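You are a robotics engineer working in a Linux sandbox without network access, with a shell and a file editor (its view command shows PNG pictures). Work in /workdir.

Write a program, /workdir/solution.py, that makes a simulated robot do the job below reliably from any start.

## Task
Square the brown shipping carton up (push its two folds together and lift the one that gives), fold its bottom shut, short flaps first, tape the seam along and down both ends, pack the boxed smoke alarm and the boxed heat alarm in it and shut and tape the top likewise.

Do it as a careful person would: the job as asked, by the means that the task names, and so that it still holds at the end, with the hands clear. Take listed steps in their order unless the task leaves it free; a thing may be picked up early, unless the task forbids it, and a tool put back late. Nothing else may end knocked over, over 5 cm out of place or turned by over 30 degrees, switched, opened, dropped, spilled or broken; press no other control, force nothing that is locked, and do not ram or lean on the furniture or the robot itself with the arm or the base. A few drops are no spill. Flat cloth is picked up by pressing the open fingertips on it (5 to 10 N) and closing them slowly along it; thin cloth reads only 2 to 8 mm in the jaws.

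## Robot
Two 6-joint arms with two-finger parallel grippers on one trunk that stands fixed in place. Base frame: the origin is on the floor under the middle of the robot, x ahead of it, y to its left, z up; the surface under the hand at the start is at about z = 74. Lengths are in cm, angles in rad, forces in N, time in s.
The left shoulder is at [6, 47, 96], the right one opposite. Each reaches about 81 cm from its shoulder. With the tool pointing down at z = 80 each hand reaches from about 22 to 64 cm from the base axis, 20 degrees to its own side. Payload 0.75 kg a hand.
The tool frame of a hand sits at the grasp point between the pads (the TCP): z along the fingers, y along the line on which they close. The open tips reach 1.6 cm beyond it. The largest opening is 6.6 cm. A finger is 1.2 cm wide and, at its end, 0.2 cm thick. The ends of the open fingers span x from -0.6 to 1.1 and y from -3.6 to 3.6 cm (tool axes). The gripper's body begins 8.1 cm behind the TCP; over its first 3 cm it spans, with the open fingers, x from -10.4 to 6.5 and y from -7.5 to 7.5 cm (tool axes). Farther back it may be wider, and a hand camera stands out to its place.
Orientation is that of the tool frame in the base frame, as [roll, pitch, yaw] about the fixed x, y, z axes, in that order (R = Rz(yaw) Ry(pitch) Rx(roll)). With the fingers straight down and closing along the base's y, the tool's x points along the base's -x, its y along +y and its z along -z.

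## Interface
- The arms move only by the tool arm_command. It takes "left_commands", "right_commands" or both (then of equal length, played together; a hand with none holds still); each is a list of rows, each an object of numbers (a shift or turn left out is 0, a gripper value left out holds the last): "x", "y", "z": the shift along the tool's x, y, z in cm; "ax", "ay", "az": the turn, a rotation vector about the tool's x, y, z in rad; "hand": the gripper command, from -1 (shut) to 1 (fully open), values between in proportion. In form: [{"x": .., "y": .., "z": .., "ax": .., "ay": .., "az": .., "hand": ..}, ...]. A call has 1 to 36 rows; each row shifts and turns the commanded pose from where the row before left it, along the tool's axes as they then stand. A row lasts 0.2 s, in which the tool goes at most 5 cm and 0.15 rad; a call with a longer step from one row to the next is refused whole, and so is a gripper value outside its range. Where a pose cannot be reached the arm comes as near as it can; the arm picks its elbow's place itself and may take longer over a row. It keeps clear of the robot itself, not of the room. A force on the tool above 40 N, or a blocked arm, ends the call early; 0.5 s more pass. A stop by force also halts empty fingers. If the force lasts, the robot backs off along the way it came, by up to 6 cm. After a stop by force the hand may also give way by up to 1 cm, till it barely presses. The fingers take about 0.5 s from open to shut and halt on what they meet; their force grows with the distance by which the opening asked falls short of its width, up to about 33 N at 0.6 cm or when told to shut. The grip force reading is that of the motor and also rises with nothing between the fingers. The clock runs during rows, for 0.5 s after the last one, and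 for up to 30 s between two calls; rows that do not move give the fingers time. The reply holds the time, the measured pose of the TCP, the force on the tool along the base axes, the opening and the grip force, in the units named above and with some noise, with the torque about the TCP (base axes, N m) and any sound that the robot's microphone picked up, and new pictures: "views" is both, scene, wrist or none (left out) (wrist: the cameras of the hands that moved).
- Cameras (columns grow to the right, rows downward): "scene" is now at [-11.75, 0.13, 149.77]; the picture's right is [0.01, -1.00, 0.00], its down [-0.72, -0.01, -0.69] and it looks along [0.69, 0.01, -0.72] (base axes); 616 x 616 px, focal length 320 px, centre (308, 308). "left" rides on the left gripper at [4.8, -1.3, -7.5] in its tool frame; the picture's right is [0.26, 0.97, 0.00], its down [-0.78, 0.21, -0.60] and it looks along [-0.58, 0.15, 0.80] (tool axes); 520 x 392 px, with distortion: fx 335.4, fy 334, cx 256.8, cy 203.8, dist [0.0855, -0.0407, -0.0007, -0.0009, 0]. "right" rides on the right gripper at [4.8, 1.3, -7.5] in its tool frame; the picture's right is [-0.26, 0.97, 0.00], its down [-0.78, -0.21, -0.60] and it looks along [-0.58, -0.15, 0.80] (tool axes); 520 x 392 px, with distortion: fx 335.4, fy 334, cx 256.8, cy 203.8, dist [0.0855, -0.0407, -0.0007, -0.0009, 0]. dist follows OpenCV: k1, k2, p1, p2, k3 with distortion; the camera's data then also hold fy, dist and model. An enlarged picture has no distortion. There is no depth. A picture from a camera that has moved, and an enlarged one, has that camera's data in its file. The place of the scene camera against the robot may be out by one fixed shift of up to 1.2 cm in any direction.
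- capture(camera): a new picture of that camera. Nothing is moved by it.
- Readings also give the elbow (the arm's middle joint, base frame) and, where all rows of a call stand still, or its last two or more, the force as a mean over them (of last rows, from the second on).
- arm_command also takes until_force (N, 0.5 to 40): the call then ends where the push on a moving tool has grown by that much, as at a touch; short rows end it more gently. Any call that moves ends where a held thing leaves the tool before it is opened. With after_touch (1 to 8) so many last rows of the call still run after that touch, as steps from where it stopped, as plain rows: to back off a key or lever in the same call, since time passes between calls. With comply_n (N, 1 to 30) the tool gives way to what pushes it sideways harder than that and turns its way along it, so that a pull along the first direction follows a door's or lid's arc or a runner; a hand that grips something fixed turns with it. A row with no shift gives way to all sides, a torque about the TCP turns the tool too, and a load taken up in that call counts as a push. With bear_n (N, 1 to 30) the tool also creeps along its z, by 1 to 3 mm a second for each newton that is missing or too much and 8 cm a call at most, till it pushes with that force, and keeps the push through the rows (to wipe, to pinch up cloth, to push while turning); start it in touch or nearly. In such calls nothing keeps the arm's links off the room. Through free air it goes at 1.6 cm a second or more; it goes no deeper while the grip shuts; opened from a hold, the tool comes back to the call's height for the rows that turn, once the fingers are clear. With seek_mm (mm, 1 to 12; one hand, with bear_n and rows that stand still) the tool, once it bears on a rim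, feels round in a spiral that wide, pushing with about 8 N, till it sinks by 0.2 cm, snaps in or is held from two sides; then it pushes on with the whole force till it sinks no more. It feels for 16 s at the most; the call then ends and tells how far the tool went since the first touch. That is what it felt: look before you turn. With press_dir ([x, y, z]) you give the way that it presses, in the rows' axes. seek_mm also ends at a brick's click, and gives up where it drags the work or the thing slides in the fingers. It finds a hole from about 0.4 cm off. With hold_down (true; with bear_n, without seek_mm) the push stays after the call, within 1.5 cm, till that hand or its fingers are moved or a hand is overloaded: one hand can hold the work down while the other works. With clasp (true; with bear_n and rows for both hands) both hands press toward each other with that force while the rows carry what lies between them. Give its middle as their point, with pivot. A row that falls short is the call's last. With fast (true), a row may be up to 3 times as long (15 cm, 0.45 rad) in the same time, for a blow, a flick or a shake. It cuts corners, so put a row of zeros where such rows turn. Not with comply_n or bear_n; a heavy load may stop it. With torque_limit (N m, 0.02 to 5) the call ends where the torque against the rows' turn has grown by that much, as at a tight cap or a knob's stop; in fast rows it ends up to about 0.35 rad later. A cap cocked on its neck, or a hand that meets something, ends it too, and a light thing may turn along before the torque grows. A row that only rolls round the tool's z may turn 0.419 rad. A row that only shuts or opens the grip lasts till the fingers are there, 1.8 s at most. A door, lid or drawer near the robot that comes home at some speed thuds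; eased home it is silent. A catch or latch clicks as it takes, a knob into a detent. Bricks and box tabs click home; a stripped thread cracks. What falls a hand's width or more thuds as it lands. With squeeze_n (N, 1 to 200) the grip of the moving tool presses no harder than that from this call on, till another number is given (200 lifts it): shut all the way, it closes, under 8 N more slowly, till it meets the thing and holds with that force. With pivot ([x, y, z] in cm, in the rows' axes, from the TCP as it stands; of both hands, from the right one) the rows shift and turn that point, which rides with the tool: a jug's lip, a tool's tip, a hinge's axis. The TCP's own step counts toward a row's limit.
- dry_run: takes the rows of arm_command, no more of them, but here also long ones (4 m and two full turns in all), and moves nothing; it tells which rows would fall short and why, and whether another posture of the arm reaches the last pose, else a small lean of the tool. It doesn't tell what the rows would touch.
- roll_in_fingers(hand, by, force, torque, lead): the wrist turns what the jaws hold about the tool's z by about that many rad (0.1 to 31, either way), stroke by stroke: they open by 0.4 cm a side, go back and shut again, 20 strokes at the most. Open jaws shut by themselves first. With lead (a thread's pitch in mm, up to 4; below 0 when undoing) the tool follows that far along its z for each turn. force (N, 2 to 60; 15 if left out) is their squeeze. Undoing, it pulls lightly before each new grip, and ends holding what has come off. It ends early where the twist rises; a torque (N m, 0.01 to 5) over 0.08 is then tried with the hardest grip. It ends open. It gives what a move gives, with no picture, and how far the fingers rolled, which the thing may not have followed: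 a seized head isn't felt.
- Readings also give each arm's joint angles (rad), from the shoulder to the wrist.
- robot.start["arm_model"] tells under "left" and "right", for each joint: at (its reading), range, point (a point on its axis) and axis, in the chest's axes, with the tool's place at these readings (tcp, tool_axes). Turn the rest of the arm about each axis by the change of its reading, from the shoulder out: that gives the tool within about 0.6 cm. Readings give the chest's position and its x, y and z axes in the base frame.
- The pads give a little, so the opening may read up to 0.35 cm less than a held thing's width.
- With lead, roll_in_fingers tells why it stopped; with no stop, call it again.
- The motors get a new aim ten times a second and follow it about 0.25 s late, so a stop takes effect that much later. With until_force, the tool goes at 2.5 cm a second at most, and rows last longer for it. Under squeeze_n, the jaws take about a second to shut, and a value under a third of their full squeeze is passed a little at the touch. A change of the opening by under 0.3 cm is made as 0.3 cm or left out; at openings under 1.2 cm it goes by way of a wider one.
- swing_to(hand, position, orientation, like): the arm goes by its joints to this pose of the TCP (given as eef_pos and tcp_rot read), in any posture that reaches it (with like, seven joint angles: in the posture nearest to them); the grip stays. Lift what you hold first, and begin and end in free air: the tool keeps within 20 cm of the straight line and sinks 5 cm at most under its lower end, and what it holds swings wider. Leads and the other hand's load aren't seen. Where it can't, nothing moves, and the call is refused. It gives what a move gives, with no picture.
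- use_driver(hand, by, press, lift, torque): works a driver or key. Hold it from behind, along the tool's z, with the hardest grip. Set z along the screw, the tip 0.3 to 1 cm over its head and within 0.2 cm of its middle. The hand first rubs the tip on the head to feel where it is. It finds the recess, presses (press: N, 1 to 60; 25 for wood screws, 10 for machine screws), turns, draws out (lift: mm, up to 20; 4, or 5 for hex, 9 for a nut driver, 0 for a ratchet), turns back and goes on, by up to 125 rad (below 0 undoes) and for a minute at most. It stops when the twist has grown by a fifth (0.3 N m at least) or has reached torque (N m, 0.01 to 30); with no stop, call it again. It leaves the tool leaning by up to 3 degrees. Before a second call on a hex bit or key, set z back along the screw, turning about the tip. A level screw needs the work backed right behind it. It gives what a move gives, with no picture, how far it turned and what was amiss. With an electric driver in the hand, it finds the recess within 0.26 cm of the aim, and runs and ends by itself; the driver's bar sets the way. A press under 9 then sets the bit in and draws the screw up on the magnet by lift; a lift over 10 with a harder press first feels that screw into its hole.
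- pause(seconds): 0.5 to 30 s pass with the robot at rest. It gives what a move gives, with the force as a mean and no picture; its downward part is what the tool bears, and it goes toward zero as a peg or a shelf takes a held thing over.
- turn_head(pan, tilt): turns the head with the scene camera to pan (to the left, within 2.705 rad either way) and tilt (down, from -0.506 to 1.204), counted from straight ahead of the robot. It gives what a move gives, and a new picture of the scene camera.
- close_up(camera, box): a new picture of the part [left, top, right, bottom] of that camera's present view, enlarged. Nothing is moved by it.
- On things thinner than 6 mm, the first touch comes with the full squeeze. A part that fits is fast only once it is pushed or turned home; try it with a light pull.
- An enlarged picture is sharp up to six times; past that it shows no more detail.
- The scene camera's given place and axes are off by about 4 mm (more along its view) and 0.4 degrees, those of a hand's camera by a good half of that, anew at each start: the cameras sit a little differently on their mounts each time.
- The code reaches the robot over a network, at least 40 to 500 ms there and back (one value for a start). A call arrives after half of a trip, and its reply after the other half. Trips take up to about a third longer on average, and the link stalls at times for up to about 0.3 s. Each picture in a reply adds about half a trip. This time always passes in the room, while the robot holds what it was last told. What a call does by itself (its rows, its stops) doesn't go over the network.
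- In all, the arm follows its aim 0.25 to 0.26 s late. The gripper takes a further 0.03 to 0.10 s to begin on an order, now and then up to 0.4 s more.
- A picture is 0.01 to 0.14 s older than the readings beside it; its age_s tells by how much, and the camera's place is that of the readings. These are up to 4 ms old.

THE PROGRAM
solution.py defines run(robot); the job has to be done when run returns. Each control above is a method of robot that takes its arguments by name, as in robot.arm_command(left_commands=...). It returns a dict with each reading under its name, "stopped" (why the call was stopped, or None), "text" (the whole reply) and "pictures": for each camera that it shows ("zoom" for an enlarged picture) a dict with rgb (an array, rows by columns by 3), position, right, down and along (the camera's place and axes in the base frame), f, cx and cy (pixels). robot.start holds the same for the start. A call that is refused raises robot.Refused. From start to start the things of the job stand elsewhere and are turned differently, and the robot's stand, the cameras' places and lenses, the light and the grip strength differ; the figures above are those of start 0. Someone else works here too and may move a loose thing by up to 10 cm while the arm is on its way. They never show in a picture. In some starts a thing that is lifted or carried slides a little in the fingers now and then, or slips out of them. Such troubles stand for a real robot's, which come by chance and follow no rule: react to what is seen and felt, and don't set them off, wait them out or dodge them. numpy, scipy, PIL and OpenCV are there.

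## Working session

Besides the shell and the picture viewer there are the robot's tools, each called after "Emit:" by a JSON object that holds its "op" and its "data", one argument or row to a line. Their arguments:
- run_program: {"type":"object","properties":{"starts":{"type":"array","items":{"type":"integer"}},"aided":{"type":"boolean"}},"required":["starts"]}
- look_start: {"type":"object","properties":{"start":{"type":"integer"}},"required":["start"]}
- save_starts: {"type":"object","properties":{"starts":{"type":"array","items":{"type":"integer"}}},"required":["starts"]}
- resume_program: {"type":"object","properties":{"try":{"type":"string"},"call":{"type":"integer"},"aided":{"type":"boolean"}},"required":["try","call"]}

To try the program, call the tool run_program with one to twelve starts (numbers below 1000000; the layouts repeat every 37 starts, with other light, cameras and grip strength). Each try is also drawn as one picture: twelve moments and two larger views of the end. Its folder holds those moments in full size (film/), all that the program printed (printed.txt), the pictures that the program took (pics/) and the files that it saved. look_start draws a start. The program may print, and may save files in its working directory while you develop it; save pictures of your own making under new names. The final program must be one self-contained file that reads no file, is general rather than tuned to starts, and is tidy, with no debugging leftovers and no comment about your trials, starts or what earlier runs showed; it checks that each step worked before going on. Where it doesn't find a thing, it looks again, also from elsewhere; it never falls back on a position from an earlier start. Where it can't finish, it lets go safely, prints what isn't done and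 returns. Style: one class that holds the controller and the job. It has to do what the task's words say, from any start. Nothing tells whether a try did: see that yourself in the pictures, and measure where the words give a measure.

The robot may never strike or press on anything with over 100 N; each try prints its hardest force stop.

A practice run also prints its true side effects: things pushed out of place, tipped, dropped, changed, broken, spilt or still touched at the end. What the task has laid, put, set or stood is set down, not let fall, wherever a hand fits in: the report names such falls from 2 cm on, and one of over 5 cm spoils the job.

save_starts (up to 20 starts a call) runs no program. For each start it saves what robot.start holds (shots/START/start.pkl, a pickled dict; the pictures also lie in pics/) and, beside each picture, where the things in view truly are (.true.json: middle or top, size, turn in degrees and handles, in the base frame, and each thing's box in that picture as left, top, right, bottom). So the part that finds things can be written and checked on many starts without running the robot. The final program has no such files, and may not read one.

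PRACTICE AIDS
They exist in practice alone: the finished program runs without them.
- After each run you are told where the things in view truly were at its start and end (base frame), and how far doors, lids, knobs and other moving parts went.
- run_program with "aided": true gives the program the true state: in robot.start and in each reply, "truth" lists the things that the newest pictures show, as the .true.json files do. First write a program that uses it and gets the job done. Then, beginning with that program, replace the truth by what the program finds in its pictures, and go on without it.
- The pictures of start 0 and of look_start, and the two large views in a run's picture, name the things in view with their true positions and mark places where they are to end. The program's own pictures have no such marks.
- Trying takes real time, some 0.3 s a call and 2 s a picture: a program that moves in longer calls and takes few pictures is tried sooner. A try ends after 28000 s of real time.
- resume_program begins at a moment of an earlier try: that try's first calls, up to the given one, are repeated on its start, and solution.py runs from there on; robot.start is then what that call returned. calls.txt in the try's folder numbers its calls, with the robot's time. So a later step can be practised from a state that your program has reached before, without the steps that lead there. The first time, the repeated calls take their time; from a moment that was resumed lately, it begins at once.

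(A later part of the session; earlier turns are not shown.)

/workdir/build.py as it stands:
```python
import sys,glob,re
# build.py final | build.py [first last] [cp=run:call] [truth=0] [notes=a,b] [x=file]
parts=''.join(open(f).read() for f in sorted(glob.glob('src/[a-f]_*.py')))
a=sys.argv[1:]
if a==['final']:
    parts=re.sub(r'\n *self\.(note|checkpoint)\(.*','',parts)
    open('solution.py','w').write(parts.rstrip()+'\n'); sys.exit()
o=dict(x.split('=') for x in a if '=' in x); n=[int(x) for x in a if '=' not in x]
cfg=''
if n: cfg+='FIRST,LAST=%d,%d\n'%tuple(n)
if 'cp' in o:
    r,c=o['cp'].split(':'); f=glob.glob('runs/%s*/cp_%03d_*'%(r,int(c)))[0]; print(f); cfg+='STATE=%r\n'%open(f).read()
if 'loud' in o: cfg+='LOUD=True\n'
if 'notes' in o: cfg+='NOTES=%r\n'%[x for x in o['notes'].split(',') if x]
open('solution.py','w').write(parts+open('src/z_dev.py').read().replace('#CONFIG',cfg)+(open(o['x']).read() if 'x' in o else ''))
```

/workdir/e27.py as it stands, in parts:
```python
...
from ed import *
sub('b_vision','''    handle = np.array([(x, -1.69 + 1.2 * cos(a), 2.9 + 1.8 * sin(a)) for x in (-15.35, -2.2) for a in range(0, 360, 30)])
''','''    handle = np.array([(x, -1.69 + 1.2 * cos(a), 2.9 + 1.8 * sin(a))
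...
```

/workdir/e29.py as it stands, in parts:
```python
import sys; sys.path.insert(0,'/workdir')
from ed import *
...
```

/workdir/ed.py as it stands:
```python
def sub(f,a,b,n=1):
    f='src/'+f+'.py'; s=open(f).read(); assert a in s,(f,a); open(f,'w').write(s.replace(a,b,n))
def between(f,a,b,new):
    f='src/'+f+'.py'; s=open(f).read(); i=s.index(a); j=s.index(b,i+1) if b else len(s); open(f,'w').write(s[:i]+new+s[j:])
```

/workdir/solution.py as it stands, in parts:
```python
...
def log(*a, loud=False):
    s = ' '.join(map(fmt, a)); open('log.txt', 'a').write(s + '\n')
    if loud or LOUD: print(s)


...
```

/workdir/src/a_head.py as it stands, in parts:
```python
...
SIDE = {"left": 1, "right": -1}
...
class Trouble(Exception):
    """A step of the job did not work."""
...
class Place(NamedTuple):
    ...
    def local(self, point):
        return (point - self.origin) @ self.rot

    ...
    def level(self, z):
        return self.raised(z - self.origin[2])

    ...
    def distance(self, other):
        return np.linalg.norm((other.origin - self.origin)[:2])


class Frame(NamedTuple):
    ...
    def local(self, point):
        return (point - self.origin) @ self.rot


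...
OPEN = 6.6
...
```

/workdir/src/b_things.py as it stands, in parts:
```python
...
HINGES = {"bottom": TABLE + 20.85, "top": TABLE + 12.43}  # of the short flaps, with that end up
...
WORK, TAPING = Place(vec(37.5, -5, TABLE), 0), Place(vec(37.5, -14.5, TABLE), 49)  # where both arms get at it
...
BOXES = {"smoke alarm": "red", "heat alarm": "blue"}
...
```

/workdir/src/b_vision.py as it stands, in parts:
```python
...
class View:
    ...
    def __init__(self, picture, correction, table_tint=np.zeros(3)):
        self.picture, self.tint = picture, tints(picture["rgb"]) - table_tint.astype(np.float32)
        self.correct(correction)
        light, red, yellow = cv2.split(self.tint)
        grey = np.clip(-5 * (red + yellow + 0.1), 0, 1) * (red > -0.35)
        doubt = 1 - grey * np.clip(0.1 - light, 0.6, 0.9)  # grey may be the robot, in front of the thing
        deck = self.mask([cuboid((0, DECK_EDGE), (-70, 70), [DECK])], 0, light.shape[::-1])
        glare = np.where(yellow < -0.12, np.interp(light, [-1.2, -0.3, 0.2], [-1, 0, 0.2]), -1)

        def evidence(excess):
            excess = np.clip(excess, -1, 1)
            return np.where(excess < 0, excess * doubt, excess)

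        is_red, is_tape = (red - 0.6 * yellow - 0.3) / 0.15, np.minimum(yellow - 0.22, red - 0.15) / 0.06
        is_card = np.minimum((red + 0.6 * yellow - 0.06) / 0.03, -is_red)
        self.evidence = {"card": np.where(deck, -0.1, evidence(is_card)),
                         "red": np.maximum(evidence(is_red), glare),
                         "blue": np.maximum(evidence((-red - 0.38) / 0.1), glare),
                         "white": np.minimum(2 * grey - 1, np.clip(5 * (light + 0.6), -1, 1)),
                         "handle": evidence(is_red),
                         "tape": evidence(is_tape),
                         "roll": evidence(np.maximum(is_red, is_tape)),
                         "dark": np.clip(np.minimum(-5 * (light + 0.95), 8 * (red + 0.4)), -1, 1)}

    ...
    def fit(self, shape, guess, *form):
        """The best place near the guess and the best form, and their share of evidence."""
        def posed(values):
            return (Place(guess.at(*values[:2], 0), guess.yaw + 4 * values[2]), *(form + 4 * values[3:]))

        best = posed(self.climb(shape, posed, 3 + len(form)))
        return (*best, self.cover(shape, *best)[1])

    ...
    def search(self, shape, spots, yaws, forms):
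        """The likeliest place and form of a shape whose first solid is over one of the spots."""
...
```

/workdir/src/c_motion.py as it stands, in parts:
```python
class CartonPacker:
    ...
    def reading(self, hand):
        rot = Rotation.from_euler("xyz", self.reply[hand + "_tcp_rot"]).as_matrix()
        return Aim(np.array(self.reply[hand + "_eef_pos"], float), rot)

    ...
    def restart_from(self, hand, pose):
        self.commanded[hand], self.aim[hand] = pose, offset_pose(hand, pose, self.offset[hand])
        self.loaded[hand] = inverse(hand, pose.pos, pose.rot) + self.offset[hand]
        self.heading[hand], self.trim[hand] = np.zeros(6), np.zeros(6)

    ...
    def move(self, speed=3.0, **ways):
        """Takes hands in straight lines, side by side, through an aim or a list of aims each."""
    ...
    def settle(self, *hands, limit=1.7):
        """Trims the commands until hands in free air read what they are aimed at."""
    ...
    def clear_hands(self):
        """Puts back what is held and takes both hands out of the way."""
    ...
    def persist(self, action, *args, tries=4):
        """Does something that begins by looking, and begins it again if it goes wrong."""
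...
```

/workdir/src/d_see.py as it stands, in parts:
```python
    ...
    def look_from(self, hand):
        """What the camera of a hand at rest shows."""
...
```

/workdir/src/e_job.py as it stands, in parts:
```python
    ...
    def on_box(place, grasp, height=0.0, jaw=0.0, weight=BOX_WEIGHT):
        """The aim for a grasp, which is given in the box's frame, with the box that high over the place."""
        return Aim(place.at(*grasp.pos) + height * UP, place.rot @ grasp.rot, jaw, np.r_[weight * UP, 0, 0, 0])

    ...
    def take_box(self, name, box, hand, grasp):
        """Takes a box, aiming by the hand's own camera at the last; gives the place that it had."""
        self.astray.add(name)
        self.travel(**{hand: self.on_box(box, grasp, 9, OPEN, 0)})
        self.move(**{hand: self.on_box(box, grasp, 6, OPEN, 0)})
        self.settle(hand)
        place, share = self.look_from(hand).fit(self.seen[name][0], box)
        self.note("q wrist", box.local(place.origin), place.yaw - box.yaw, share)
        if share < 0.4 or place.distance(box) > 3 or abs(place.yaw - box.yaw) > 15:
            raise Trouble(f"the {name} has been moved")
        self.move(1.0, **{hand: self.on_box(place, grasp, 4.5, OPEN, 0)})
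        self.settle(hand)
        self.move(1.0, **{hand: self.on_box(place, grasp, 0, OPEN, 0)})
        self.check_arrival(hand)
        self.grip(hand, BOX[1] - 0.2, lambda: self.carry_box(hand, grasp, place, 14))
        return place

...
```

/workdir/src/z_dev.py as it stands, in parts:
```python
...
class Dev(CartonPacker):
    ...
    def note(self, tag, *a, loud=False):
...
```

```bash
cd /workdir && cat > /tmp/p2.py <<'EOF'
import sys
sys.path.insert(0,'/workdir')
from ed import *
sub('b_vision','(-red - 0.38) / 0.1','(-red - 0.3) / 0.1')
sub('e_job','''        self.move(**{hand: self.on_box(box, grasp, 6, OPEN, 0)})
        self.settle(hand)
        place, share = self.look_from(hand).fit(self.seen[name][0], box)
        self.note("q wrist", box.local(place.origin), place.yaw - box.yaw, share)
        if share < 0.4 or place.distance(box) > 3 or abs(place.yaw - box.yaw) > 15:
            raise Trouble(f"the {name} has been moved")
''','''        place = box
        for _ in range(2):
            self.move(**{hand: self.on_box(place, grasp, 6, OPEN, 0)})
            self.settle(hand)
            place, share = self.look_from(hand).fit(self.seen[name][0], place)
            self.note("q wrist", box.local(place.origin), place.yaw - box.yaw, share)
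            if share < 0.4 or place.distance(box) > 4.5 or abs(place.yaw - box.yaw) > 15:
                raise Trouble(f"the {name} has been moved")
            if place.distance(box) < 2:
                break
''')
EOF
python3 /tmp/p2.py; ls runs/159_start139/cp_*; cat > x14.py <<'EOF'
def custom(job):
    job.robot.n = 90
    job.astray |= set(BOXES)
    for h in SIDE: job.restart_from(h, job.reading(h)); job.jaw[h] = None
    job.clear_hands()
    job.persist(job.park_boxes,tries=4)
    job.note('end', loud=True)
EOF
grep -n "" runs/159_start139/calls.txt | sed -n '100,110p'
```

```text
runs/159_start139/cp_000_0_getting_ready.b64
runs/159_start139/cp_027_1_setting_the_boxes_aside.b64
100:100 136.8 s capture
101:101 137.2 s close_up
102:102 137.5 s capture
103:103 137.9 s close_up
104:104 138.2 s capture
105:105 138.6 s close_up
106:106 138.9 s capture
107:107 139.3 s close_up
108:108 139.6 s capture
109:109 140.0 s close_up
110:110 148.1 s arm_command
```

```bash
cd /workdir && sed -i 's/job.robot.n = 90/job.robot.n = 95/' x14.py && python3 build.py cp=159_start139:27 x=x14.py notes=x,clasped
```

```text
runs/159_start139/cp_027_1_setting_the_boxes_aside.b64
```

Emit:
{"op": "resume_program", "data": {
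  "try": "159_start139",
  "call": 95,
  "aided": true
}}

```text
start 139: the program ran to its end; ended at 292 s after 129 calls; force stops 0; side effects: sh smoke is still touched; sh heat is still touched; picture: runs/160_start139/film.png
truly, at the start (base frame, cm): brown shipping carton middle [38.1, -9.1, 74.2], turned -94.0 degrees; boxed smoke alarm middle [32.9, 25.1, 79.2], turned -140.0 degrees; brown shipping carton inside top [32.4, -8.7, 82.8], turned -94.0 degrees; boxed heat alarm middle [43.8, 10.5, 79.2], turned -11.0 degrees; brown shipping carton left bottom flap middle [28.1, -4.9, 74.9], turned to 0.0 degrees (shut 90.0, open 0.0); brown shipping carton front bottom flap middle [27.5, -8.4, 74.2], turned to 0.0 degrees (shut 90.0, open 0.0); brown shipping carton left wall middle [38.3, -5.6, 74.9], turned to 2.0 degrees (shut 90.0, open 0.0); brown shipping carton back bottom flap middle [26.4, -25.3, 75.2], turned to 0.0 degrees (shut 90.0, open 0.0); brown shipping carton back wall middle [37.0, -26.0, 75.2], turned to 178.0 degrees (shut 90.0, open 0.0); brown shipping carton left top flap middle [48.6, -6.3, 74.9], turned to 0.0 degrees (shut 90.0, open 0.0); brown shipping carton front top flap middle [48.7, -9.8, 74.2], turned to 0.0 degrees (shut 90.0, open 0.0); brown shipping carton back top flap middle [47.6, -26.7, 75.2], turned to 0.0 degrees (shut 90.0, open 0.0)
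truly, at the end (base frame, cm): brown shipping carton middle [38.1, -9.1, 74.2], turned -94.0 degrees; boxed smoke alarm middle [7.1, -3.1, 88.5], turned -81.0 degrees; brown shipping carton inside top [32.4, -8.7, 82.8], turned -94.0 degrees; boxed heat alarm middle [-6.0, -3.4, 88.5], turned 90.0 degrees; red tape gun middle [42.4, -48.8, 76.9], turned 5.0 degrees; brown shipping carton right bottom flap middle [26.5, -28.9, 74.5], turned to -0.0 degrees (shut 90.0, open 0.0); brown shipping carton right wall middle [36.8, -29.6, 74.5], turned to 2.0 degrees (shut 90.0, open 0.0); brown shipping carton back bottom flap middle [26.4, -25.4, 75.2], turned to 0.0 degrees (shut 90.0, open 0.0); brown shipping carton back wall middle [37.0, -26.0, 75.2], turned to 178.0 degrees (shut 90.0, open 0.0); brown shipping carton right top flap middle [47.0, -30.2, 74.5], turned to -0.0 degrees (shut 90.0, open 0.0); brown shipping carton back top flap middle [47.6, -26.7, 75.2], turned to 0.0 degrees (shut 90.0, open 0.0)
truly, parts that move: brown shipping carton left bottom flap turns from 90 (shut) to 0 (open) degrees: 0 at the start, 0 to 0 on the way, 0 at the end; brown shipping carton front bottom flap turns from 90 (shut) to 0 (open) degrees: 0 at the start, 0 to 0 on the way, 0 at the end; brown shipping carton left wall turns from 90 (shut) to 0 (open) degrees: 2 at the start, 2 to 2 on the way, 2 at the end; brown shipping carton back bottom flap turns from 90 (shut) to 0 (open) degrees: 0 at the start, 0 to 0 on the way, 0 at the end; brown shipping carton back wall turns from 90 (shut) to 0 (open) degrees: 178 at the start, 178 to 178 on the way, 178 at the end; brown shipping carton left top flap turns from 90 (shut) to 0 (open) degrees: 0 at the start, 0 to 0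 on the way, 0 at the end; brown shipping carton front top flap turns from 90 (shut) to 0 (open) degrees: 0 at the start, 0 to 0 on the way, 0 at the end; brown shipping carton back top flap turns from 90 (shut) to 0 (open) degrees: 0 at the start, 0 to 0 on the way, 0 at the end
99 fallen smoke alarm 0 (28.0 30.8 74.0|30) 0.68 0.29  
105 fallen heat alarm 0 (55.5 10.5 74.0|97) 0.10 0.54  
135 fallen smoke alarm 0 (28.0 30.8 74.0|29) 0.68 0.29  
139 q tipping 0 -1.23 {'left': (115, -20), 'right': (-115, 10)}  
139 q tipping 90 -0.66 {'left': (115, 20), 'right': (-115, 0)}  
139 q tipping -90 -0.18 {'left': (115, 20), 'right': (-115, 0)}  
139 q tipping 180 -1.05 {'left': (115, -20), 'right': (-115, 20)}  
154 fallen smoke alarm 0 (38.6 11.6 74.0|18) 0.70 0.32  
158 q tipping 0 -0.57 {'left': (-115, -20), 'right': (-115, 20)}  
158 q tipping 90 0.35 {'left': (-115, 20), 'right': (-115, -10)}  
173 fallen smoke alarm 0 (36.6 10.5 74.0|23) 0.67 0.32  
177 q tipping 0 -0.69 {'left': (-115, -20), 'right': (115, 10)}  
177 q tipping 90 0.38 {'left': (-115, 20), 'right': (-115, -10)}  
194 fallen smoke alarm 0 (48.2 13.1 74.0|107) -0.16 0.66  
224 end  |  wall - B - -0 - 0 T - - - 0
```

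```bash
cd /workdir && python3 - <<'EOF'
import glob,re
runs={}
for f in sorted(glob.glob('runs/1[2-9]*/log.txt')):
    L=open(f).read().split('\n'); 
    whole=any('== 0 ' in l for l in L)
    ev=[]
    for i,l in enumerate(L):
        if 'retry' in l and ('slipped' in l or 'slid in' in l):
            prev=[x for x in L[max(0,i-7):i] if 'TEXT' not in x and 'HEARD' not in x]
            row=re.search(r'row (\d+)',' '.join(L[max(0,i-3):i]))
            ev.append(l.split()[0]+':'+l.split()[2]+('/slid' if 'slid in' in l else '')+' r'+(row.group(1) if row else '')+' after '+' '.join(prev[-1].split()[:3] if prev else ''))
    if whole: runs[f.split('/')[1]]=ev
print(len(runs), sum(bool(v) for v in runs.values()))
for k,v in runs.items():
    if v: print(k,' | '.join(v))
EOF
```

```text
137 24
121_start37 40:park_boxes r6 after 37 q arrival | 242:tape/slid r after 241 gun held | 285:tape/slid r after 284 gun held | 335:tape/slid r after 334 gun held | 373:tape/slid r after 372 gun held
121_start39 262:tape/slid r after 261 gun held | 302:tape/slid r after 301 gun held | 352:tape/slid r after 351 gun held | 394:tape/slid r after 393 gun held
121_start41 222:tape/slid r after 221 gun held
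121_start43 534:tape r6 after 527 roll [16.6
121_start48 428:tape r4 after 422 q arrival
128_start61 246:tape r9 after 239 roll [16.1
128_start63 62:park_boxes r7 after 59 q arrival
128_start64 430:tape/slid r after 429 gun held
133_start90 257:tape r5 after 251 roll [15.4
134_start90 255:tape r13 after 248 roll [15.2
134_start93 199:tape r6 after 195 q arrival
134_start98 429:tape r28 after 421 q arrival
139_start109 214:tape r1 after 210 q arrival | 465:tape r6 after 461 q arrival
146_start58 424:tape r6 after 421 q arrival
147_start37 245:tape r1 after 243 q arrival
147_start90 257:tape r21 after 250 roll [15.3
147_start97 439:tape r16 after 433 q arrival
154_start115 433:tape/slid r after 432 gun held
154_start117 65:park_boxes r6 after 62 q arrival
154_start122 479:tape r5 after 472 roll [15.4
154_start97 40:park_boxes r5 after 37 q arrival
159_start139 44:park_boxes r7 after 41 q arrival | 67:park_boxes r6 after 64 q arrival
159_start143 63:park_boxes r7 after 60 q arrival | 380:pack_box/slid r after 379 box held
159_start146 432:tape r10 after 425 roll [15.4
```

View /workdir/runs/155_start134/film.png

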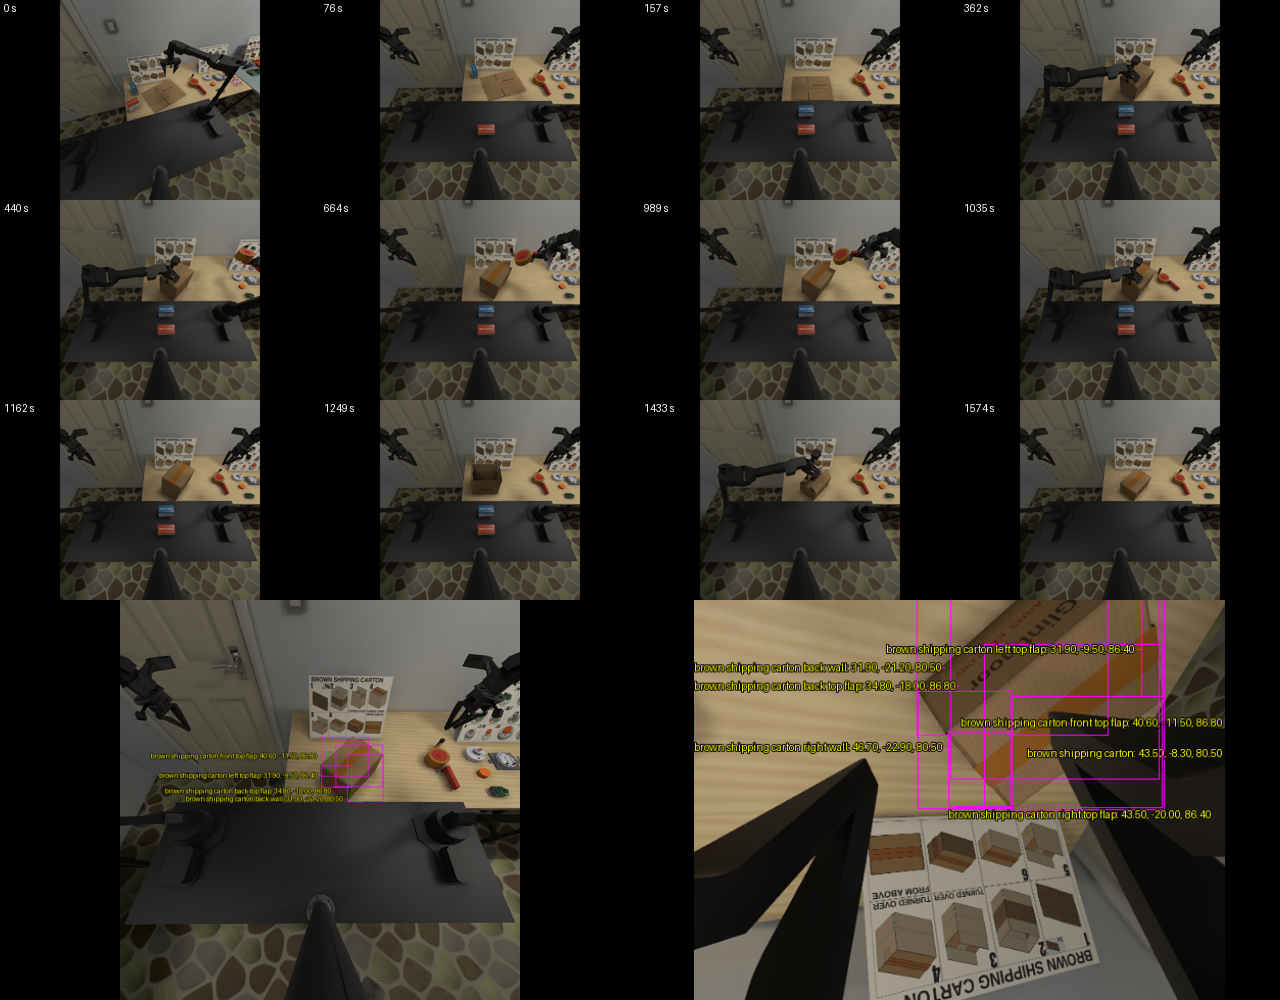

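```bash
cd /workdir && sed -n 405,640p src/e_job.py
```

```text
        """Distance from the carton's middle and height of a point on a flap's outer face."""
        off += BOARD / 2
        return hinge - radius * sin(angle) + off * cos(angle), radius * cos(angle) + off * sin(angle)

    def fold_short_flaps(self, limit):
        """Creases both and leaves the open right jaws on them, a finger on each; gives their way out."""
        carton, lane, hinge = self.carton, 4.5, LENGTH / 2 + BOARD / 2

        def right(angle, radius, tip, lean, push=0.0, off=0.0):
            along, height = self.on_flap(hinge, angle, radius, off)
            return Aim.touching(carton.at(lane, -along, height), carton.rot @ rx(lean) @ DOWN, tip, OPEN,
                                carton.rot @ vec(0, push * cos(angle), -push * sin(angle)))

        def by_tip(angle, push=0.0, off=0.0):
            return right(angle, 6.5, vec(0, -3.4, 1.6), np.interp(angle, [0, 100], [42, 20]), push, off + 0.1)

        def by_rim(angle, push=0.0):
            return right(angle, FLAP, vec(0, -4.55, -1.0), np.interp(angle, [50, 95], [40, 22]), push)

        def pair(angle, off=0.0):
            push = 0 if off else np.interp(angle, [0, 15], [0, 3])
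            left = self.on_flap(hinge, angle, np.interp(angle, [0, 90], [6.3, 4.8]), off + 0.7 * cos(angle) ** 2)
            return {"left": Aim.touching(carton.at(lane, *left), carton.rot @ leaning("left", 45), vec(0.4, 0, 1.6), 0,
                                         carton.rot @ vec(0, -push * cos(angle), -push * sin(angle))),
                    "right": by_tip(angle, push, off)}

        self.travel(**{hand: aim.shifted(8 * UP) for hand, aim in pair(0, 4).items()})
        self.move(**pair(0, 4))
        self.settle(*SIDE)
        self.confirm("carton")
        self.move_both([pair(angle) for angle in np.linspace(0, 95, 16)], 1.5)
        self.note("short")
        self.move(1.5, right=[by_tip(80), by_tip(65), by_tip(50), by_tip(50, off=3), by_rim(50).shifted(2 * UP)])
        self.settle("right")
        self.note("released")
        self.move(1.0, right=[by_rim(angle, np.interp(angle, [50, 90, 97], [0, 2.5, 5]))
                              for angle in np.linspace(50, limit, 7)])
        self.move(left=[Aim.touching(carton.at(*point), carton.rot @ leaning("left", 45), TIP)
                        for point in ((lane, 11, 4), (lane, 16, 12))])
        self.note("wedge", carton.local(self.tool_point("right", vec(0, 3.4, 1.6))))
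        return [by_rim(limit).shifted(carton.rot @ vec(0, *shift)) for shift in ((0, 1.5), (0, 4), (-5, 13))]

    def on_long_flap(self, hand, angle, radius, along, off):
        """A point on the near flap for the left hand, or on the far one for the right, toward the hand's end."""
        across, height = self.on_flap(FLANK - BOARD / 2, angle, radius, off)
        return self.carton.at(-SIDE[hand] * across, SIDE[hand] * along, BOARD + height)

    def pinching(self, hand, grasp, angle, jaw=0.0, back=0.0):
        """A grasp of a long flap is given by how far along the seam it is, and by the hand's lean and roll."""
        along, lean, roll = grasp
        rot = self.carton.rot @ leaning(hand, lean, roll, SIDE[hand] * angle)
        return Aim(self.on_long_flap(hand, angle, 7.3, along, -BOARD / 2) - back * rot[:, 2], rot, jaw)

    def crease(self, grasp, angles, *hands):
        """Takes long flaps between the pads at the first angle and bends them through the others."""
        def at(*args):
            return {hand: self.pinching(hand, grasp, *args) for hand in hands}

        self.travel(**{hand: aim.shifted(5 * UP) for hand, aim in at(angles[0], 6, 7).items()})
        self.move(**at(angles[0], 6, 5))
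        self.settle(*hands)
        if len(hands) == 2:
            self.confirm("carton")
        self.move(1.5, **at(angles[0], 6))
        self.play({hand: [aim] * 3 for hand, aim in at(angles[0]).items()})
        self.note("pinched", [self.opening(hand) for hand in hands])
        if not all(0.12 < self.opening(hand) < 0.6 for hand in hands):
            raise Trouble("a long flap was missed")
        self.move_both([at(angle) for angle in angles], 1.2)

    def spread_long_flaps(self):
        """Bends them outward, so that they stand in the way of neither a box nor the short flaps."""
        grasp = 7, 30, 0
        self.centre("top")
        self.crease(grasp, (0, -7, -15, -22, -15, -9), *SIDE)
        self.play({hand: [self.pinching(hand, grasp, -9, 3)] * 3 for hand in SIDE})
        self.move(2.0, **{hand: self.pinching(hand, grasp, -9, 3, 6) for hand in SIDE})
        self.go_home(*SIDE)
        self.note("spread")

    def fold_long_flap(self, hand, withdrawal=None):
        """Folds the hand's flap and leaves the hand on it.

        A flap that is merely pushed takes the light carton along. So it is bent between the pads,
        and then pressed down by the outer finger while the inner one stands before its rim.
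        """
        carton, side = self.carton, SIDE[hand]
        grasp = 10.3, 64, 90 - 90 * side

        def pressing(angle, forward_lean, jaw, push):
            rot = carton.rot @ leaning(hand, *grasp[1:], side * forward_lean)
            return Aim.touching(self.on_long_flap(hand, angle, 6.1, 9.1, 0), rot,
                                TIP + side * vec(0.6, -jaw / 2, 0), jaw, -push * UP)

        self.crease(grasp, range(-5, 61, 5), hand)
        self.note("long creased")
        self.move(1.0, **{hand: [pressing(61, 56, 1.3, 2), pressing(63, 40, 2.4, 3), pressing(66, 20, 3.8, 4),
                                 pressing(74, 0, 4.4, 4)]})
        self.note("long", carton.local(self.tool_point(hand, TIP)))
        if withdrawal:
            self.move(1.5, right=withdrawal)
        self.move(0.7, **{hand: [pressing(82, -6, 4.4, 6), pressing(90, -10, 4.4, 8)]})
        self.move(0.4, **{hand: [pressing(90, -10, jaw, 8) for jaw in (3.4, 2.4, 1.3)]})
        self.note("long shut", carton.local(self.tool_point(hand, TIP)))
        if self.miss(hand)[2] > 1.2:
            raise Trouble("a long flap did not go down")

    def fold_shut(self, end):
        """Leaves the long flaps ajar, as they spring back, with the short ones under them."""
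        self.centre(end)
        self.fold_long_flap("left", self.fold_short_flaps(102 if end == "bottom" else 97))
        self.fold_long_flap("right")
        self.lift(12, *SIDE)
        self.go_home(*SIDE)
        bend = self.find_carton(end)
        self.note("folded", bend)
        if bend < 30:
            raise Trouble("the flaps did not stay folded")

    # ------------------------------------------------------------------------ taping

    @staticmethod
    def gun_aim(place, height=0.0, jaw=0.0, weight=GUN_WEIGHT):
        """The right hand on the handle of the gun, which is that high over the place."""
        return Aim.touching(place.at(*GUN_MIDDLE) + height * UP, place.rot @ GUN_GRASP.rot,
                            (GUN_MIDDLE - GUN_GRASP.pos) @ GUN_GRASP.rot, jaw, weight * UP)

    def within_reach(self, gun):
        """The gun turned about its handle by as little as keeps the arm off its limits and off the robot's body."""
        handle = gun.at(*GUN_GRASP.pos)
        for twist in (0, 6, 12, 18, -6, -12, -18):
            place = Place(handle + rz(twist) @ (gun.origin - handle), gun.yaw + twist)
            aims = [self.gun_aim(place, height) for height in (0, 7, 30)]
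            x, y, _ = aims[0].pos - HAND * aims[0].rot[:, 2]
            if joint_margin("right", aims) > 0.12 and (x > WRIST_ROOM[0] or y < WRIST_ROOM[1]):
                return place
        return None

    @staticmethod
    def on_butt(place, side, yaw, angle, pitch, height=0.0, jaw=0.0):
        """The right hand on the end of the handle, which is raised about the gun's tip by that angle."""
        spot = place.at(GUN_TIP - GUN_SPAN * cos(angle), side * GUN_GRASP.pos[1],
                        GUN_MIDDLE[2] * cos(angle) + GUN_SPAN * sin(angle) + height)
        return Aim(spot, place.rot @ ry(pitch) @ rz(yaw) @ DOWN, jaw, np.r_[GUN_WEIGHT * sin(angle) * UP, 0, 0, 0])

    def relay_gun(self, gun, side):
        """Lifts the gun so that it hangs, turns it, and lays it down in its place; side is -1 if it is upside down."""
        def taking(yaw, pitch, twist):
            return partial(self.on_butt, gun.raised(0 if side > 0 else -HANDLE_DIP), side, yaw + twist, pitch=pitch)

        def laying(yaw, twist, angle, height=0.0, jaw=0.0):
            home = Place(self.gun_home.origin, self.gun_home.yaw + twist)
            return self.on_butt(home, 1, yaw + 90 - 90 * side, angle, np.interp(angle, [0, 90], [15, -30]), height, jaw)

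        def lay_down():
            """The pads keep the gun from hanging straight, so the hand first swings its tip well forward."""
            self.travel(right=laying(yaw, home_twist, 15, 31))
            self.travel(right=laying(yaw, home_twist, 90, 7))
            self.move(1.0, right=laying(yaw, home_twist, 90, 1.5))
            self.touch_down("right")
            self.move(1.5, right=[laying(yaw, home_twist, angle) for angle in range(84, 0, -5)])
            self.touch_down("right")
            self.release("right", 5.5)
            self.move(2.0, right=laying(yaw, home_twist, 0, 20, 5.5))
            self.go_home("right")

        def ease(option):
            yaw, pitch, twist, home_twist = option
            up = [taking(yaw, pitch, twist)(0, height=height) for height in (0, 18, 36)]
            down = [laying(yaw, home_twist, *stage) for stage in ((15, 31), (90,), (60,), (30,), (0,))]
            room = min(clearance(outline_at(up[0]), *block) for block in (DECK_BLOCK, ARM_BLOCK))
            margin = min(joint_margin("right", up), joint_margin("right", down), room / 10, 0.3)
            return margin - (abs(pitch) / 3 + abs(twist) + abs(home_twist)) / 200

        yaw, pitch, twist, home_twist = max(product((0, 180), (0, -20, 12, 20), (0, -12, 12), (0, -15, 15)), key=ease)
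        self.note("relay", yaw, pitch, twist, home_twist, ease((yaw, pitch, twist, home_twist)), loud=True)
        at = taking(yaw, pitch, twist)
        self.astray.add("tape gun")
        self.travel(right=at(0, height=20, jaw=5.5))
        self.move(right=at(0, height=7, jaw=5.5))
        self.settle("right")
        self.confirm("tape gun")
        self.move(1.0, right=at(0, jaw=5.5))
        self.settle("right")
        self.grip("right", HANDLE, lay_down)
        self.move(1.5, right=at(0, height=34))
        self.note("hanging")
        lay_down()

    def topple_gun(self, gun):
        """Pushes over a gun that stands on its roll, toward the free part of the table."""
        def way(lean, yaw):
            return [Aim.touching(gun.at(3.5, side * y, z), gun.rot @ rx(side * lean) @ rz(yaw) @ DOWN, TIP, 0)
                    for y, z in ((-7, 22), (-6, 8), (-2.5, 8), (5, 9.5), (5, 22))]

        side = np.sign(gun.local(GUN_LANE.toward(self.gun_home, 0.5).origin)[1])
        ways = [way(*option) for option in product((25, 12, 0), (0, 180))]
        hover, *push = max(ways, key=lambda way: min(joint_margin("right", way), 0.15))
        self.travel(right=hover)
        self.move(1.2, right=push)
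        self.go_home("right")

    def ready_gun(self):
        """Sees to it that the gun lies the right way up and can be taken; gives its place."""
        for _ in range(4):
            fallen = self.find_fallen("tape gun")
            gun = fallen or self.find_gun()
            if not fallen and self.within_reach(gun):
                return gun
            if self.seen["tape gun"][0] in STANDING_GUNS:
                self.topple_gun(gun)
            else:
                self.relay_gun(gun, -1 if fallen else 1)
        raise Trouble("the tape gun lies so that it cannot be taken")

    def take_gun(self, gun):
        place = self.within_reach(gun)
        self.astray.add("tape gun")
        hover, grasp = (self.gun_aim(place, height, 5.5, 0) for height in (7, 0))
        self.travel(right=hover.shifted(14 * UP))
        self.move(right=hover)
        self.settle("right")
        self.confirm("tape gun")
        self.move(1.0, right=grasp)
        self.settle("right")
        self.grip("right", HANDLE, self.return_gun)
        self.gun_grasp = GUN_GRASP
        self.move(1.0, right=self.gun_aim(place, 6))
        self.move(right=self.gun_aim(place, 30))

    def return_gun(self):
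        """Lowers the gun well away from the other things, if the wrist allows, and carries it low to its place."""
        place = self.within_reach(self.gun_home) or self.gun_home
        lane = GUN_LANE if joint_margin("right", [self.gun_aim(low, 9) for low in (GUN_LANE, place)]) > 0 else place
        self.travel(right=self.gun_aim(lane, 30))
        self.move(2.5, right=[self.gun_aim(lane, 9), self.gun_aim(place, 9), self.gun_aim(place, 3)])
```

```bash
cd /workdir && sed -n 640,735p src/e_job.py; python3 - <<'EOF'
L=[l.split() for l in open('/workdir/runs/155_start134/calls.txt')]
s=''
for n,t,_,k in L[190:640]:
    s+= {'arm_command':'.','close_up':'Z','capture':'C'}.get(k,'?')
    if int(n)%50==0: s+='[%s %s]\n'%(n,t)
print(s)
EOF
```

```text
        self.move(2.5, right=[self.gun_aim(lane, 9), self.gun_aim(place, 9), self.gun_aim(place, 3)])
        self.settle("right")
        self.move(0.5, right=self.gun_aim(place, 0.6 + self.gun_grasp.pos[2] - GUN_GRASP.pos[2]))
        self.touch_down("right")
        self.release("right", 5.5)
        self.move(2.0, right=self.aim["right"].shifted(20 * UP))
        self.go_home("right")
        self.astray.remove("tape gun")

    @property
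    def roller(self):
        return (GUN_ROLLER - self.gun_grasp.pos) @ self.gun_grasp.rot

    def rolling(self, along, height, tilt, force=(0, 0), frame=None):
        """The gun upright, tilted forward by `tilt`, its roller at that point of the seam's plane."""
        frame = frame or self.carton
        gun = frame.rot @ rx(-tilt) @ -np.eye(3)[::-1]
        push = frame.rot @ vec(0, *force)
        give = GUN_GIVE * (push @ gun[:, 1]) * gun[:, 1]
        spot = frame.at(GUN_DRIFT * (END + along), along, height)
        aim = Aim.touching(spot + give, gun @ self.gun_grasp.rot, self.roller, 0, push)
        weight = np.r_[GUN_WEIGHT * UP, np.cross(gun @ (GUN_MIDDLE - self.gun_grasp.pos), GUN_WEIGHT * UP) / 100]
        return aim._replace(wrench=aim.wrench + weight)

    def measure_gun(self):
        """Holds the gun upright and edge on to the camera, and sees how it sits in the fingers."""
        self.gun_grasp = GUN_GRASP._replace(rot=ry(-GUN_SAG) @ GUN_GRASP.rot)
        self.travel(right=self.rolling(0, 0, 0, frame=Place(vec(38, -40, TABLE + 14), 51)))
        view = self.look(self.aim["right"].pos - 4 * UP, 21)
        self.gun_grasp, share = view.fit_grasp(gun_shape, self.measured("right"), self.gun_grasp)
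        self.note("gun held", self.gun_grasp.pos, np.degrees(rotvec(self.gun_grasp.rot @ GUN_GRASP.rot.T)), share)
        sag = np.degrees(np.linalg.norm(rotvec(self.gun_grasp.rot @ GUN_GRASP.rot.T)))
        if share < 0.25 or sag > 13 or np.linalg.norm(self.gun_grasp.pos - GUN_GRASP.pos) > 1.6:
            raise Trouble("the tape gun has slid in the fingers")

    def roll(self, *legs, speed=0.8, limit=2.8):
        """Rolls through the legs; gives how far the roller ends from the last one (along, height)."""
        self.move(speed, right=[self.rolling(*leg) for leg in legs])
        aim = self.aim["right"]
        miss = (self.tool_point("right", self.roller) - aim.pos - aim.rot @ self.roller) @ self.carton.rot
        self.note("roll", np.round(legs[-1][:3], 1), miss)
        if np.linalg.norm(miss) > limit:
            raise Trouble("the roller left its track")
        return miss[1:]

    def hold_from_side(self):
        def aim(x, y, z, push=0):
            return Aim.touching(self.carton.at(x, y, z), self.carton.rot @ rz(120) @ leaning("right", 40),
                                LOWER_CORNER, 0, -push * UP)

        self.lift(3, "left")
        self.move(left=self.aim["left"].shifted(self.carton.rot @ vec(0, 8, 6)))
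        self.travel(left=aim(7, 9, 9))
        self.move(1.5, left=[aim(6, 4, 3), aim(6, 4, 0.6), aim(6, 4, 0.6, 12)])

    def stick_tape(self):
        """Sticks the tape low on the first end wall, which takes it only near its middle; gives the roller's place."""
        start, middle = self.rolling(-END - ROLLER - 3, 3, 0), self.carton
        self.travel(right=start.shifted(vec(-3, -10, 0)))
        self.move(2.0, right=start)
        self.heard.clear()
        for lane in (0, 0.9, -0.9):
            self.carton, wall, press = Place(middle.at(lane, 0, 0), middle.yaw), -END - ROLLER, (8, 0)
            self.move(2.0, right=self.rolling(wall - 2, TAIL, -5))
            self.settle("right", limit=4)
            wall += self.roll((wall, TAIL, -5), (wall, TAIL, -5, press))[0]
            wall += self.roll((wall, TAIL, -5, press), (wall, -1.5, -5, press))[0]
            if self.heard[-2:] == ["rip", "rip"]:
                return wall
            self.note("lane", lane, loud=True)
            self.roll((wall - 1, -1.5, -5), (wall - 3, -1.5, -5))
        raise Trouble("the tape did not stick to the first end wall")

    def roll_up(self, wall):
        """Rolls up the first end wall and over its edge; gives the roller's place there."""
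        for height in np.arange(0, 3.7, 0.4):
            if self.roll((wall, height, -5, (8, 0)), limit=7)[0] > 2:
                break
        self.heard.clear()
        top = ROLLER + 1.5 * BOARD
        top += self.roll((wall + 3.2, height, -5), (wall + 3.2, top, -5, (0, -8)))[1]
        return wall + END + ROLLER, top

    def roll_over(self, edge, top):
        """Rolls on until the roller has dropped over the far edge; gives the wall's place and the roller's lag.

        The tape's pull and the friction of the joints hold it up by that much more than usual.
        """
        levels = [0.0]
        for beyond in (-1.5, *np.arange(-0.7, 3, 0.5)):
            tilt = np.interp(beyond, [-1.5, -0.7], [50, 56])
            ahead, above = self.roll((edge + beyond, top, tilt, (0, -8)), limit=4.5)
            if above < -1.1 or levels[-1] - 0.2 < above < max(levels) - 0.7:
                self.note("far edge")
                return edge + beyond + ahead - 0.75, max(above + 1.5, -0.3)
            levels.append(above)
ZZ..Z.....[200 352.7]
Z..Z.CZZ..Z............Z..Z.CZCZCZCZCZZ.....Z.....[250 437.4]
...Z..............................................[300 540.3]
....Z..Z.CZZ....Z.......Z.........................[350 642.5]
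.......................Z..Z.....Z..Z.CZZ....Z.....[400 740.4]
..Z...............................................[450 842.7]
.........Z..Z.....Z..Z.CZZ....Z......Z............[500 933.7]
..............................Z.....Z..Z.CZCZCZCZC[550 1035.8]
ZZ....Z......Z....................................[600 1142.0]
..........ZZCZZ..Z.....Z...Z..Z......Z..
```

```bash
cd /workdir && sed -n 735,765p src/e_job.py; sed -n '228,312p' runs/155_start134/calls.txt | awk '{printf "%s:%s%s ", $1, $2, ($4=="arm_command"?"":"Z")}'; ls runs/159_start134/cp*; grep -n "roll \|lane\|far edge\|taped\|gun held" runs/159_start134/log.txt | head -40 | cut -c1-110
```

```text
            levels.append(above)
        raise Trouble("the roller did not get to the end of the seam")

    def roll_down(self, wall, brink):
        """Rolls down the far wall from the height of its brink, and tilts the gun back until its blade cuts.

        The roller is drawn clear of the edge before it presses, or it would climb back over it.
        """
        press = (-8, 0)
        wall += self.roll((wall + 0.5, brink + 0.4, 58, (0, -8)), (wall, brink - 0.9, 62, (-4, -3)),
                          (wall, brink - 1.8, 65, press))[0]
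        if "snap" in self.heard:
            raise Trouble("the tape broke")
        self.heard.clear()
        for low in brink + self.tail - vec(0, 0.8, 1.6):
            miss = self.roll((wall, low, 65, press))
            if "rip" in self.heard:
                break
        else:
            raise Trouble("the tape did not stick to the far end wall")
        wall, low = vec(wall, low) + miss * vec(1, -1)
        self.heard.clear()
        for tilt in (56, *range(48, 20, -4)):
            self.roll((wall, low, tilt, (-5, 0)), limit=4)
            if "snap" in self.heard:
                break
        self.roll((wall + 1, low, tilt), (wall + 3, low, tilt), (wall + 3, 6, 30), speed=1.5)

    def lay_tape(self):
        """Lays one strip. The gun droops in the pads as it tilts, and does so further once the roller hangs free."""
        self.measure_gun()
228:412.7 229:412.8Z 230:413.7Z 231:414.0Z 232:414.4Z 233:414.7Z 234:415.1Z 235:415.4Z 236:416.2Z 237:416.5Z 238:417.3Z 239:417.6Z 240:425.6 241:427.3 242:428.2 243:429.0 244:429.9 245:430.1Z 246:432.3 247:433.2 248:434.0 249:435.5 250:437.4 251:439.7 252:447.6 253:451.4 254:451.6Z 255:454.3 256:456.1 257:457.8 258:458.7 259:459.6 260:461.3 261:463.2 262:464.2 263:465.1 264:466.0 265:466.8 266:468.5 267:471.1 268:472.8 269:474.3 270:478.0 271:480.9 272:488.6 273:491.1 274:492.5 275:493.4 276:494.3 277:495.1 278:496.0 279:497.9 280:499.7 281:500.6 282:501.5 283:504.6 284:506.6 285:507.7 286:509.8 287:513.7 288:521.6 289:524.3 290:529.1 291:530.0 292:530.8 293:532.7 294:533.8 295:534.9 296:536.0 297:537.0 298:538.1 299:539.2 300:540.3 301:541.4 302:542.6 303:545.3 304:552.8 305:553.0Z 306:557.8 307:558.8 308:559.0Z 309:561.8 310:561.9Z 311:562.8Z 312:563.1Z runs/159_start134/cp_000_0_getting_ready.b64
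runs/159_start134/cp_027_1_setting_the_boxes_aside.b64
runs/159_start134/cp_076_2_squaring_the_carton_up.b64
runs/159_start134/cp_147_3_standing_the_carton_bottom_up.b64
runs/159_start134/cp_162_4_folding_the_bottom_shut.b64
runs/159_start134/cp_195_5_taping_the_bottom.b64
runs/159_start134/cp_277_6_turning_the_carton_over.b64
runs/159_start134/cp_300_7_packing_the_alarms.b64
runs/159_start134/cp_378_8_folding_the_top_shut.b64
runs/159_start134/cp_412_9_taping_the_top.b64
runs/159_start134/cp_488_100_end.b64
123:228 gun held [-5.14 -1.69  2.52] [ 0.   -7.01 -0.  ] 0.46  
125:235 roll [-13.4  -4.7  -5. ] [ 0.32  0.36 -0.02] rip 
126:236 roll [-13.   -1.5  -5. ] [-0.05  0.48 -0.14] rip 
127:237 roll [-12.6   0.   -5. ] [-0.2   0.11 -0.26] rip 
128:238 roll [-12.6   0.4  -5. ] [-0.07  0.24 -0.27]  
129:239 roll [-12.6   0.8  -5. ] [0.2  0.47 0.03] rip 
130:240 roll [-12.6   1.2  -5. ] [0.5  1.39 0.46]  
131:241 roll [-12.6   1.6  -5. ] [0.82 4.79 0.23]  
132:242 roll [-9.4  1.6 -5. ] [-0.04 -0.09 -0.27] rip 
133:243 roll [-2.2  1.3 -5. ] [ 0.12  0.15 -0.02] rip, rip 
135:248 roll [ 9.8  1.3 35. ] [ 0.08 -0.56  0.13] rip, rip, rip, rip 
136:249 roll [11.7  1.4 50. ] [-0.03 -0.56 -0.01] rip 
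137:250 roll [12.5  1.4 56. ] [ 0.07 -0.61  0.  ]  
138:251 roll [13.   1.4 56. ] [-0.24  1.07 -1.89]  
139:251 far edge  
140:252 roll [13.3 -1.1 65. ] [ 0.2  -0.95 -0.21] rip 
141:253 roll [12.4 -4.  65. ] [ 0.18 -0.22 -0.21] rip 
142:254 roll [12.1 -3.8 56. ] [ 0.19 -0.3  -0.25]  
143:255 roll [12.1 -3.8 48. ] [ 0.2  -0.17 -0.33] snap 
144:256 roll [15.1  6.  30. ] [ 0.01 -0.21 -0.48]  
153:275 taped 0.48  
236:441 gun held [-5.23 -1.69  2.6 ] [ 0.   -7.32  0.  ] 0.48  
238:447 roll [-13.4  -4.7  -5. ] [ 0.38 -0.18  0.06] rip 
239:448 roll [-13.6  -1.5  -5. ] [-0.04  0.22 -0.27] rip 
240:449 roll [-13.4   0.   -5. ] [ 0.07  0.07 -0.33] rip 
241:450 roll [-13.4   0.4  -5. ] [ 0.02  0.1  -0.32]  
242:451 roll [-13.4   0.8  -5. ] [0.68 1.2  0.69] rip 
243:452 roll [-13.4   1.2  -5. ] [0.98 4.44 0.85]  
244:453 roll [-10.2   1.6  -5. ] [ 0.15  0.18 -0.27] rip 
245:454 roll [-3.   1.3 -5. ] [ 0.08 -0.07 -0.03] rip, rip 
247:459 roll [ 9.   1.3 35. ] [ 0.27 -0.28  0.07] rip, rip, rip, rip 
248:460 roll [10.9  1.4 50. ] [ 0.09 -0.55 -0.01] rip 
249:461 roll [11.7  1.4 56. ] [ 0.08 -0.54 -0.01]  
250:462 roll [12.2  1.4 56. ] [ 0.12 -0.31 -0.11]  
251:463 roll [12.7  1.4 56. ] [-0.3   0.84 -1.98]  
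252:463 far edge  
253:464 roll [12.8 -1.2 65. ] [ 0.21 -0.97 -0.17] rip 
254:465 roll [11.8 -4.1 65. ] [ 0.31 -0.29  0.03] rip 
255:466 roll [11.5 -4.2 56. ] [ 0.24 -0.26 -0.13] snap, rip, snap, rip 
256:467 roll [14.5  6.  30. ] [ 0.35 -0.03 -0.23] snap 
```

```bash
cd /workdir && sed -n 765,778p src/e_job.py; cat > x14.py <<'EOF'
def custom(job):
    job.robot.n = 304
    for h in SIDE: job.restart_from(h, job.reading(h)); job.jaw[h] = None
    job.carton = TAPING.level(HINGES['bottom'])
    job.note('begin', loud=True)
    job.persist(job.tape,'bottom',tries=3)
    job.note('end', loud=True)
EOF
python3 build.py cp=159_start134:195 x=x14.py notes=begin
```

```text
        self.measure_gun()
        middle, top = self.roll_up(self.stick_tape())
        top += self.roll((middle - 3, top, -5, (1, -8)))[1]
        self.note("on top")
        self.hold_from_side()
        droop = self.roll((middle + 5, top, 17, (1, -8)), (middle + 9, top, 35, (1, -8)))[1]
        wall, lag = self.roll_over(middle + END, top + droop)
        self.roll_down(wall, top - ROLLER - BOARD + 2 * droop - 1.8 * lag)

    def hold_shut(self):
        """Presses both long flaps down with the open left fingertips, near the end of the seam."""
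        def aim(height, push=0.0):
            return Aim.touching(self.carton.at(0, 7.5, 0.6 + height), self.carton.rot @ leaning("left", 35),
                                LOWER_CORNER, OPEN, -push * UP)
runs/159_start134/cp_195_5_taping_the_bottom.b64
```

Emit:
{"op": "resume_program", "data": {
  "try": "155_start134",
  "call": 304,
  "aided": true
}}

```text
start 134: the program ran to its end; ended at 697 s after 74 calls; force stops 0; side effects: sh smoke is still touched; sh heat is still touched; picture: runs/161_start134/film.png
truly, at the start (base frame, cm): boxed smoke alarm middle [34.6, 9.2, 79.2], turned 108.0 degrees; brown shipping carton inside top [34.7, -17.2, 82.8], turned -73.0 degrees; boxed heat alarm middle [55.4, 6.4, 79.2], turned -167.0 degrees; brown shipping carton back wall middle [45.2, -31.8, 75.2], turned to 178.0 degrees (shut 90.0, open 0.0); brown shipping carton back bottom flap middle [35.0, -34.9, 75.2], turned to 0.0 degrees (shut 90.0, open 0.0); brown shipping carton front bottom flap middle [30.0, -18.6, 74.2], turned to 0.0 degrees (shut 90.0, open 0.0); brown shipping carton left wall middle [39.2, -12.2, 74.9], turned to 2.0 degrees (shut 90.0, open 0.0); brown shipping carton left bottom flap middle [29.4, -15.2, 74.9], turned to 0.0 degrees (shut 90.0, open 0.0); brown shipping carton back top flap middle [55.3, -28.6, 75.2], turned to 0.0 degrees (shut 90.0, open 0.0); brown shipping carton front top flap middle [50.4, -12.4, 74.2], turned to 0.0 degrees (shut 90.0, open 0.0); brown shipping carton left top flap middle [48.9, -9.1, 74.9], turned to 0.0 degrees (shut 90.0, open 0.0); carton leaflet middle [73.7, -15.4, 87.3], turned -91.0 degrees
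truly, at the end (base frame, cm): brown shipping carton middle [32.2, -20.6, 88.9], turned -39.0 degrees; boxed smoke alarm middle [-6.2, -3.6, 88.5], turned 90.0 degrees; brown shipping carton inside top [37.7, -13.9, 94.6], turned -39.0 degrees; boxed heat alarm middle [6.8, -4.0, 88.5], turned 91.0 degrees; brown shipping carton front bottom flap middle [35.0, -17.3, 95.2], turned to 90.2 degrees (shut 90.0, open 0.0); brown shipping carton right bottom flap middle [43.8, -18.9, 94.8], turned to 90.0 degrees (shut 90.0, open 0.0); brown shipping carton right wall middle [47.2, -21.6, 88.9], turned to 89.9 degrees (shut 90.0, open 0.0); brown shipping carton left bottom flap middle [31.6, -8.9, 94.8], turned to 90.0 degrees (shut 90.0, open 0.0); brown shipping carton back bottom flap middle [40.5, -10.5, 95.2], turned to 90.2 degrees (shut 90.0, open 0.0); brown shipping carton front top flap middle [32.4, -20.4, 78.3], turned to 3.6 degrees (shut 90.0, open 0.0); brown shipping carton left wall middle [28.3, -6.2, 88.9], turned to 89.9 degrees (shut 90.0, open 0.0); brown shipping carton right top flap middle [47.2, -21.6, 78.6], turned to 0.0 degrees (shut 90.0, open 0.0); brown shipping carton back wall middle [43.2, -7.2, 88.9], turned to 90.1 degrees (shut 90.0, open 0.0)
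truly, parts that move: brown shipping carton back wall turns from 90 (shut) to 0 (open) degrees: 178 at the start, 45 to 178 on the way, 90.1 at the end; brown shipping carton back bottom flap turns from 90 (shut) to 0 (open) degrees: 0 at the start, -5 to 90.3 on the way, 90.2 at the end; brown shipping carton front bottom flap turns from 90 (shut) to 0 (open) degrees: 0 at the start, -2.3 to 90.3 on the way, 90.2 at the end; brown shipping carton left wall turns from 90 (shut) to 0 (open) degrees: 2 at the start, 2 to 135 on the way, 89.9 at the end; brown shipping carton left bottom flap turns from 90 (shut) to 0 (open) degrees: 0 at the start, 0 to 102.5 on the way, 90 at the end; brown shipping carton back top flap turns from 90 (shut) to 0 (open) degrees: 0 at the start, -1.4 to 4.5 on the way, -0.2 at the end; brown shipping carton front top flap turns from 90 (shut) to 0 (open) degrees: 0 at the start, -0.1 to 4.6 on the way, 3.6 at the end; brown shipping carton left top flap turns from 90 (shut) to 0 (open) degrees: 0 at the start, 0 to 0 on the way, 0 at the end
306 begin  | (37.7 -13.7 88.9|50) wall 90 B 90 90 90 90 T - - 2 -
378 end  | (37.8 -13.9 88.9|51) wall 90 B 90 90 90 90 T - - 4 -
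```

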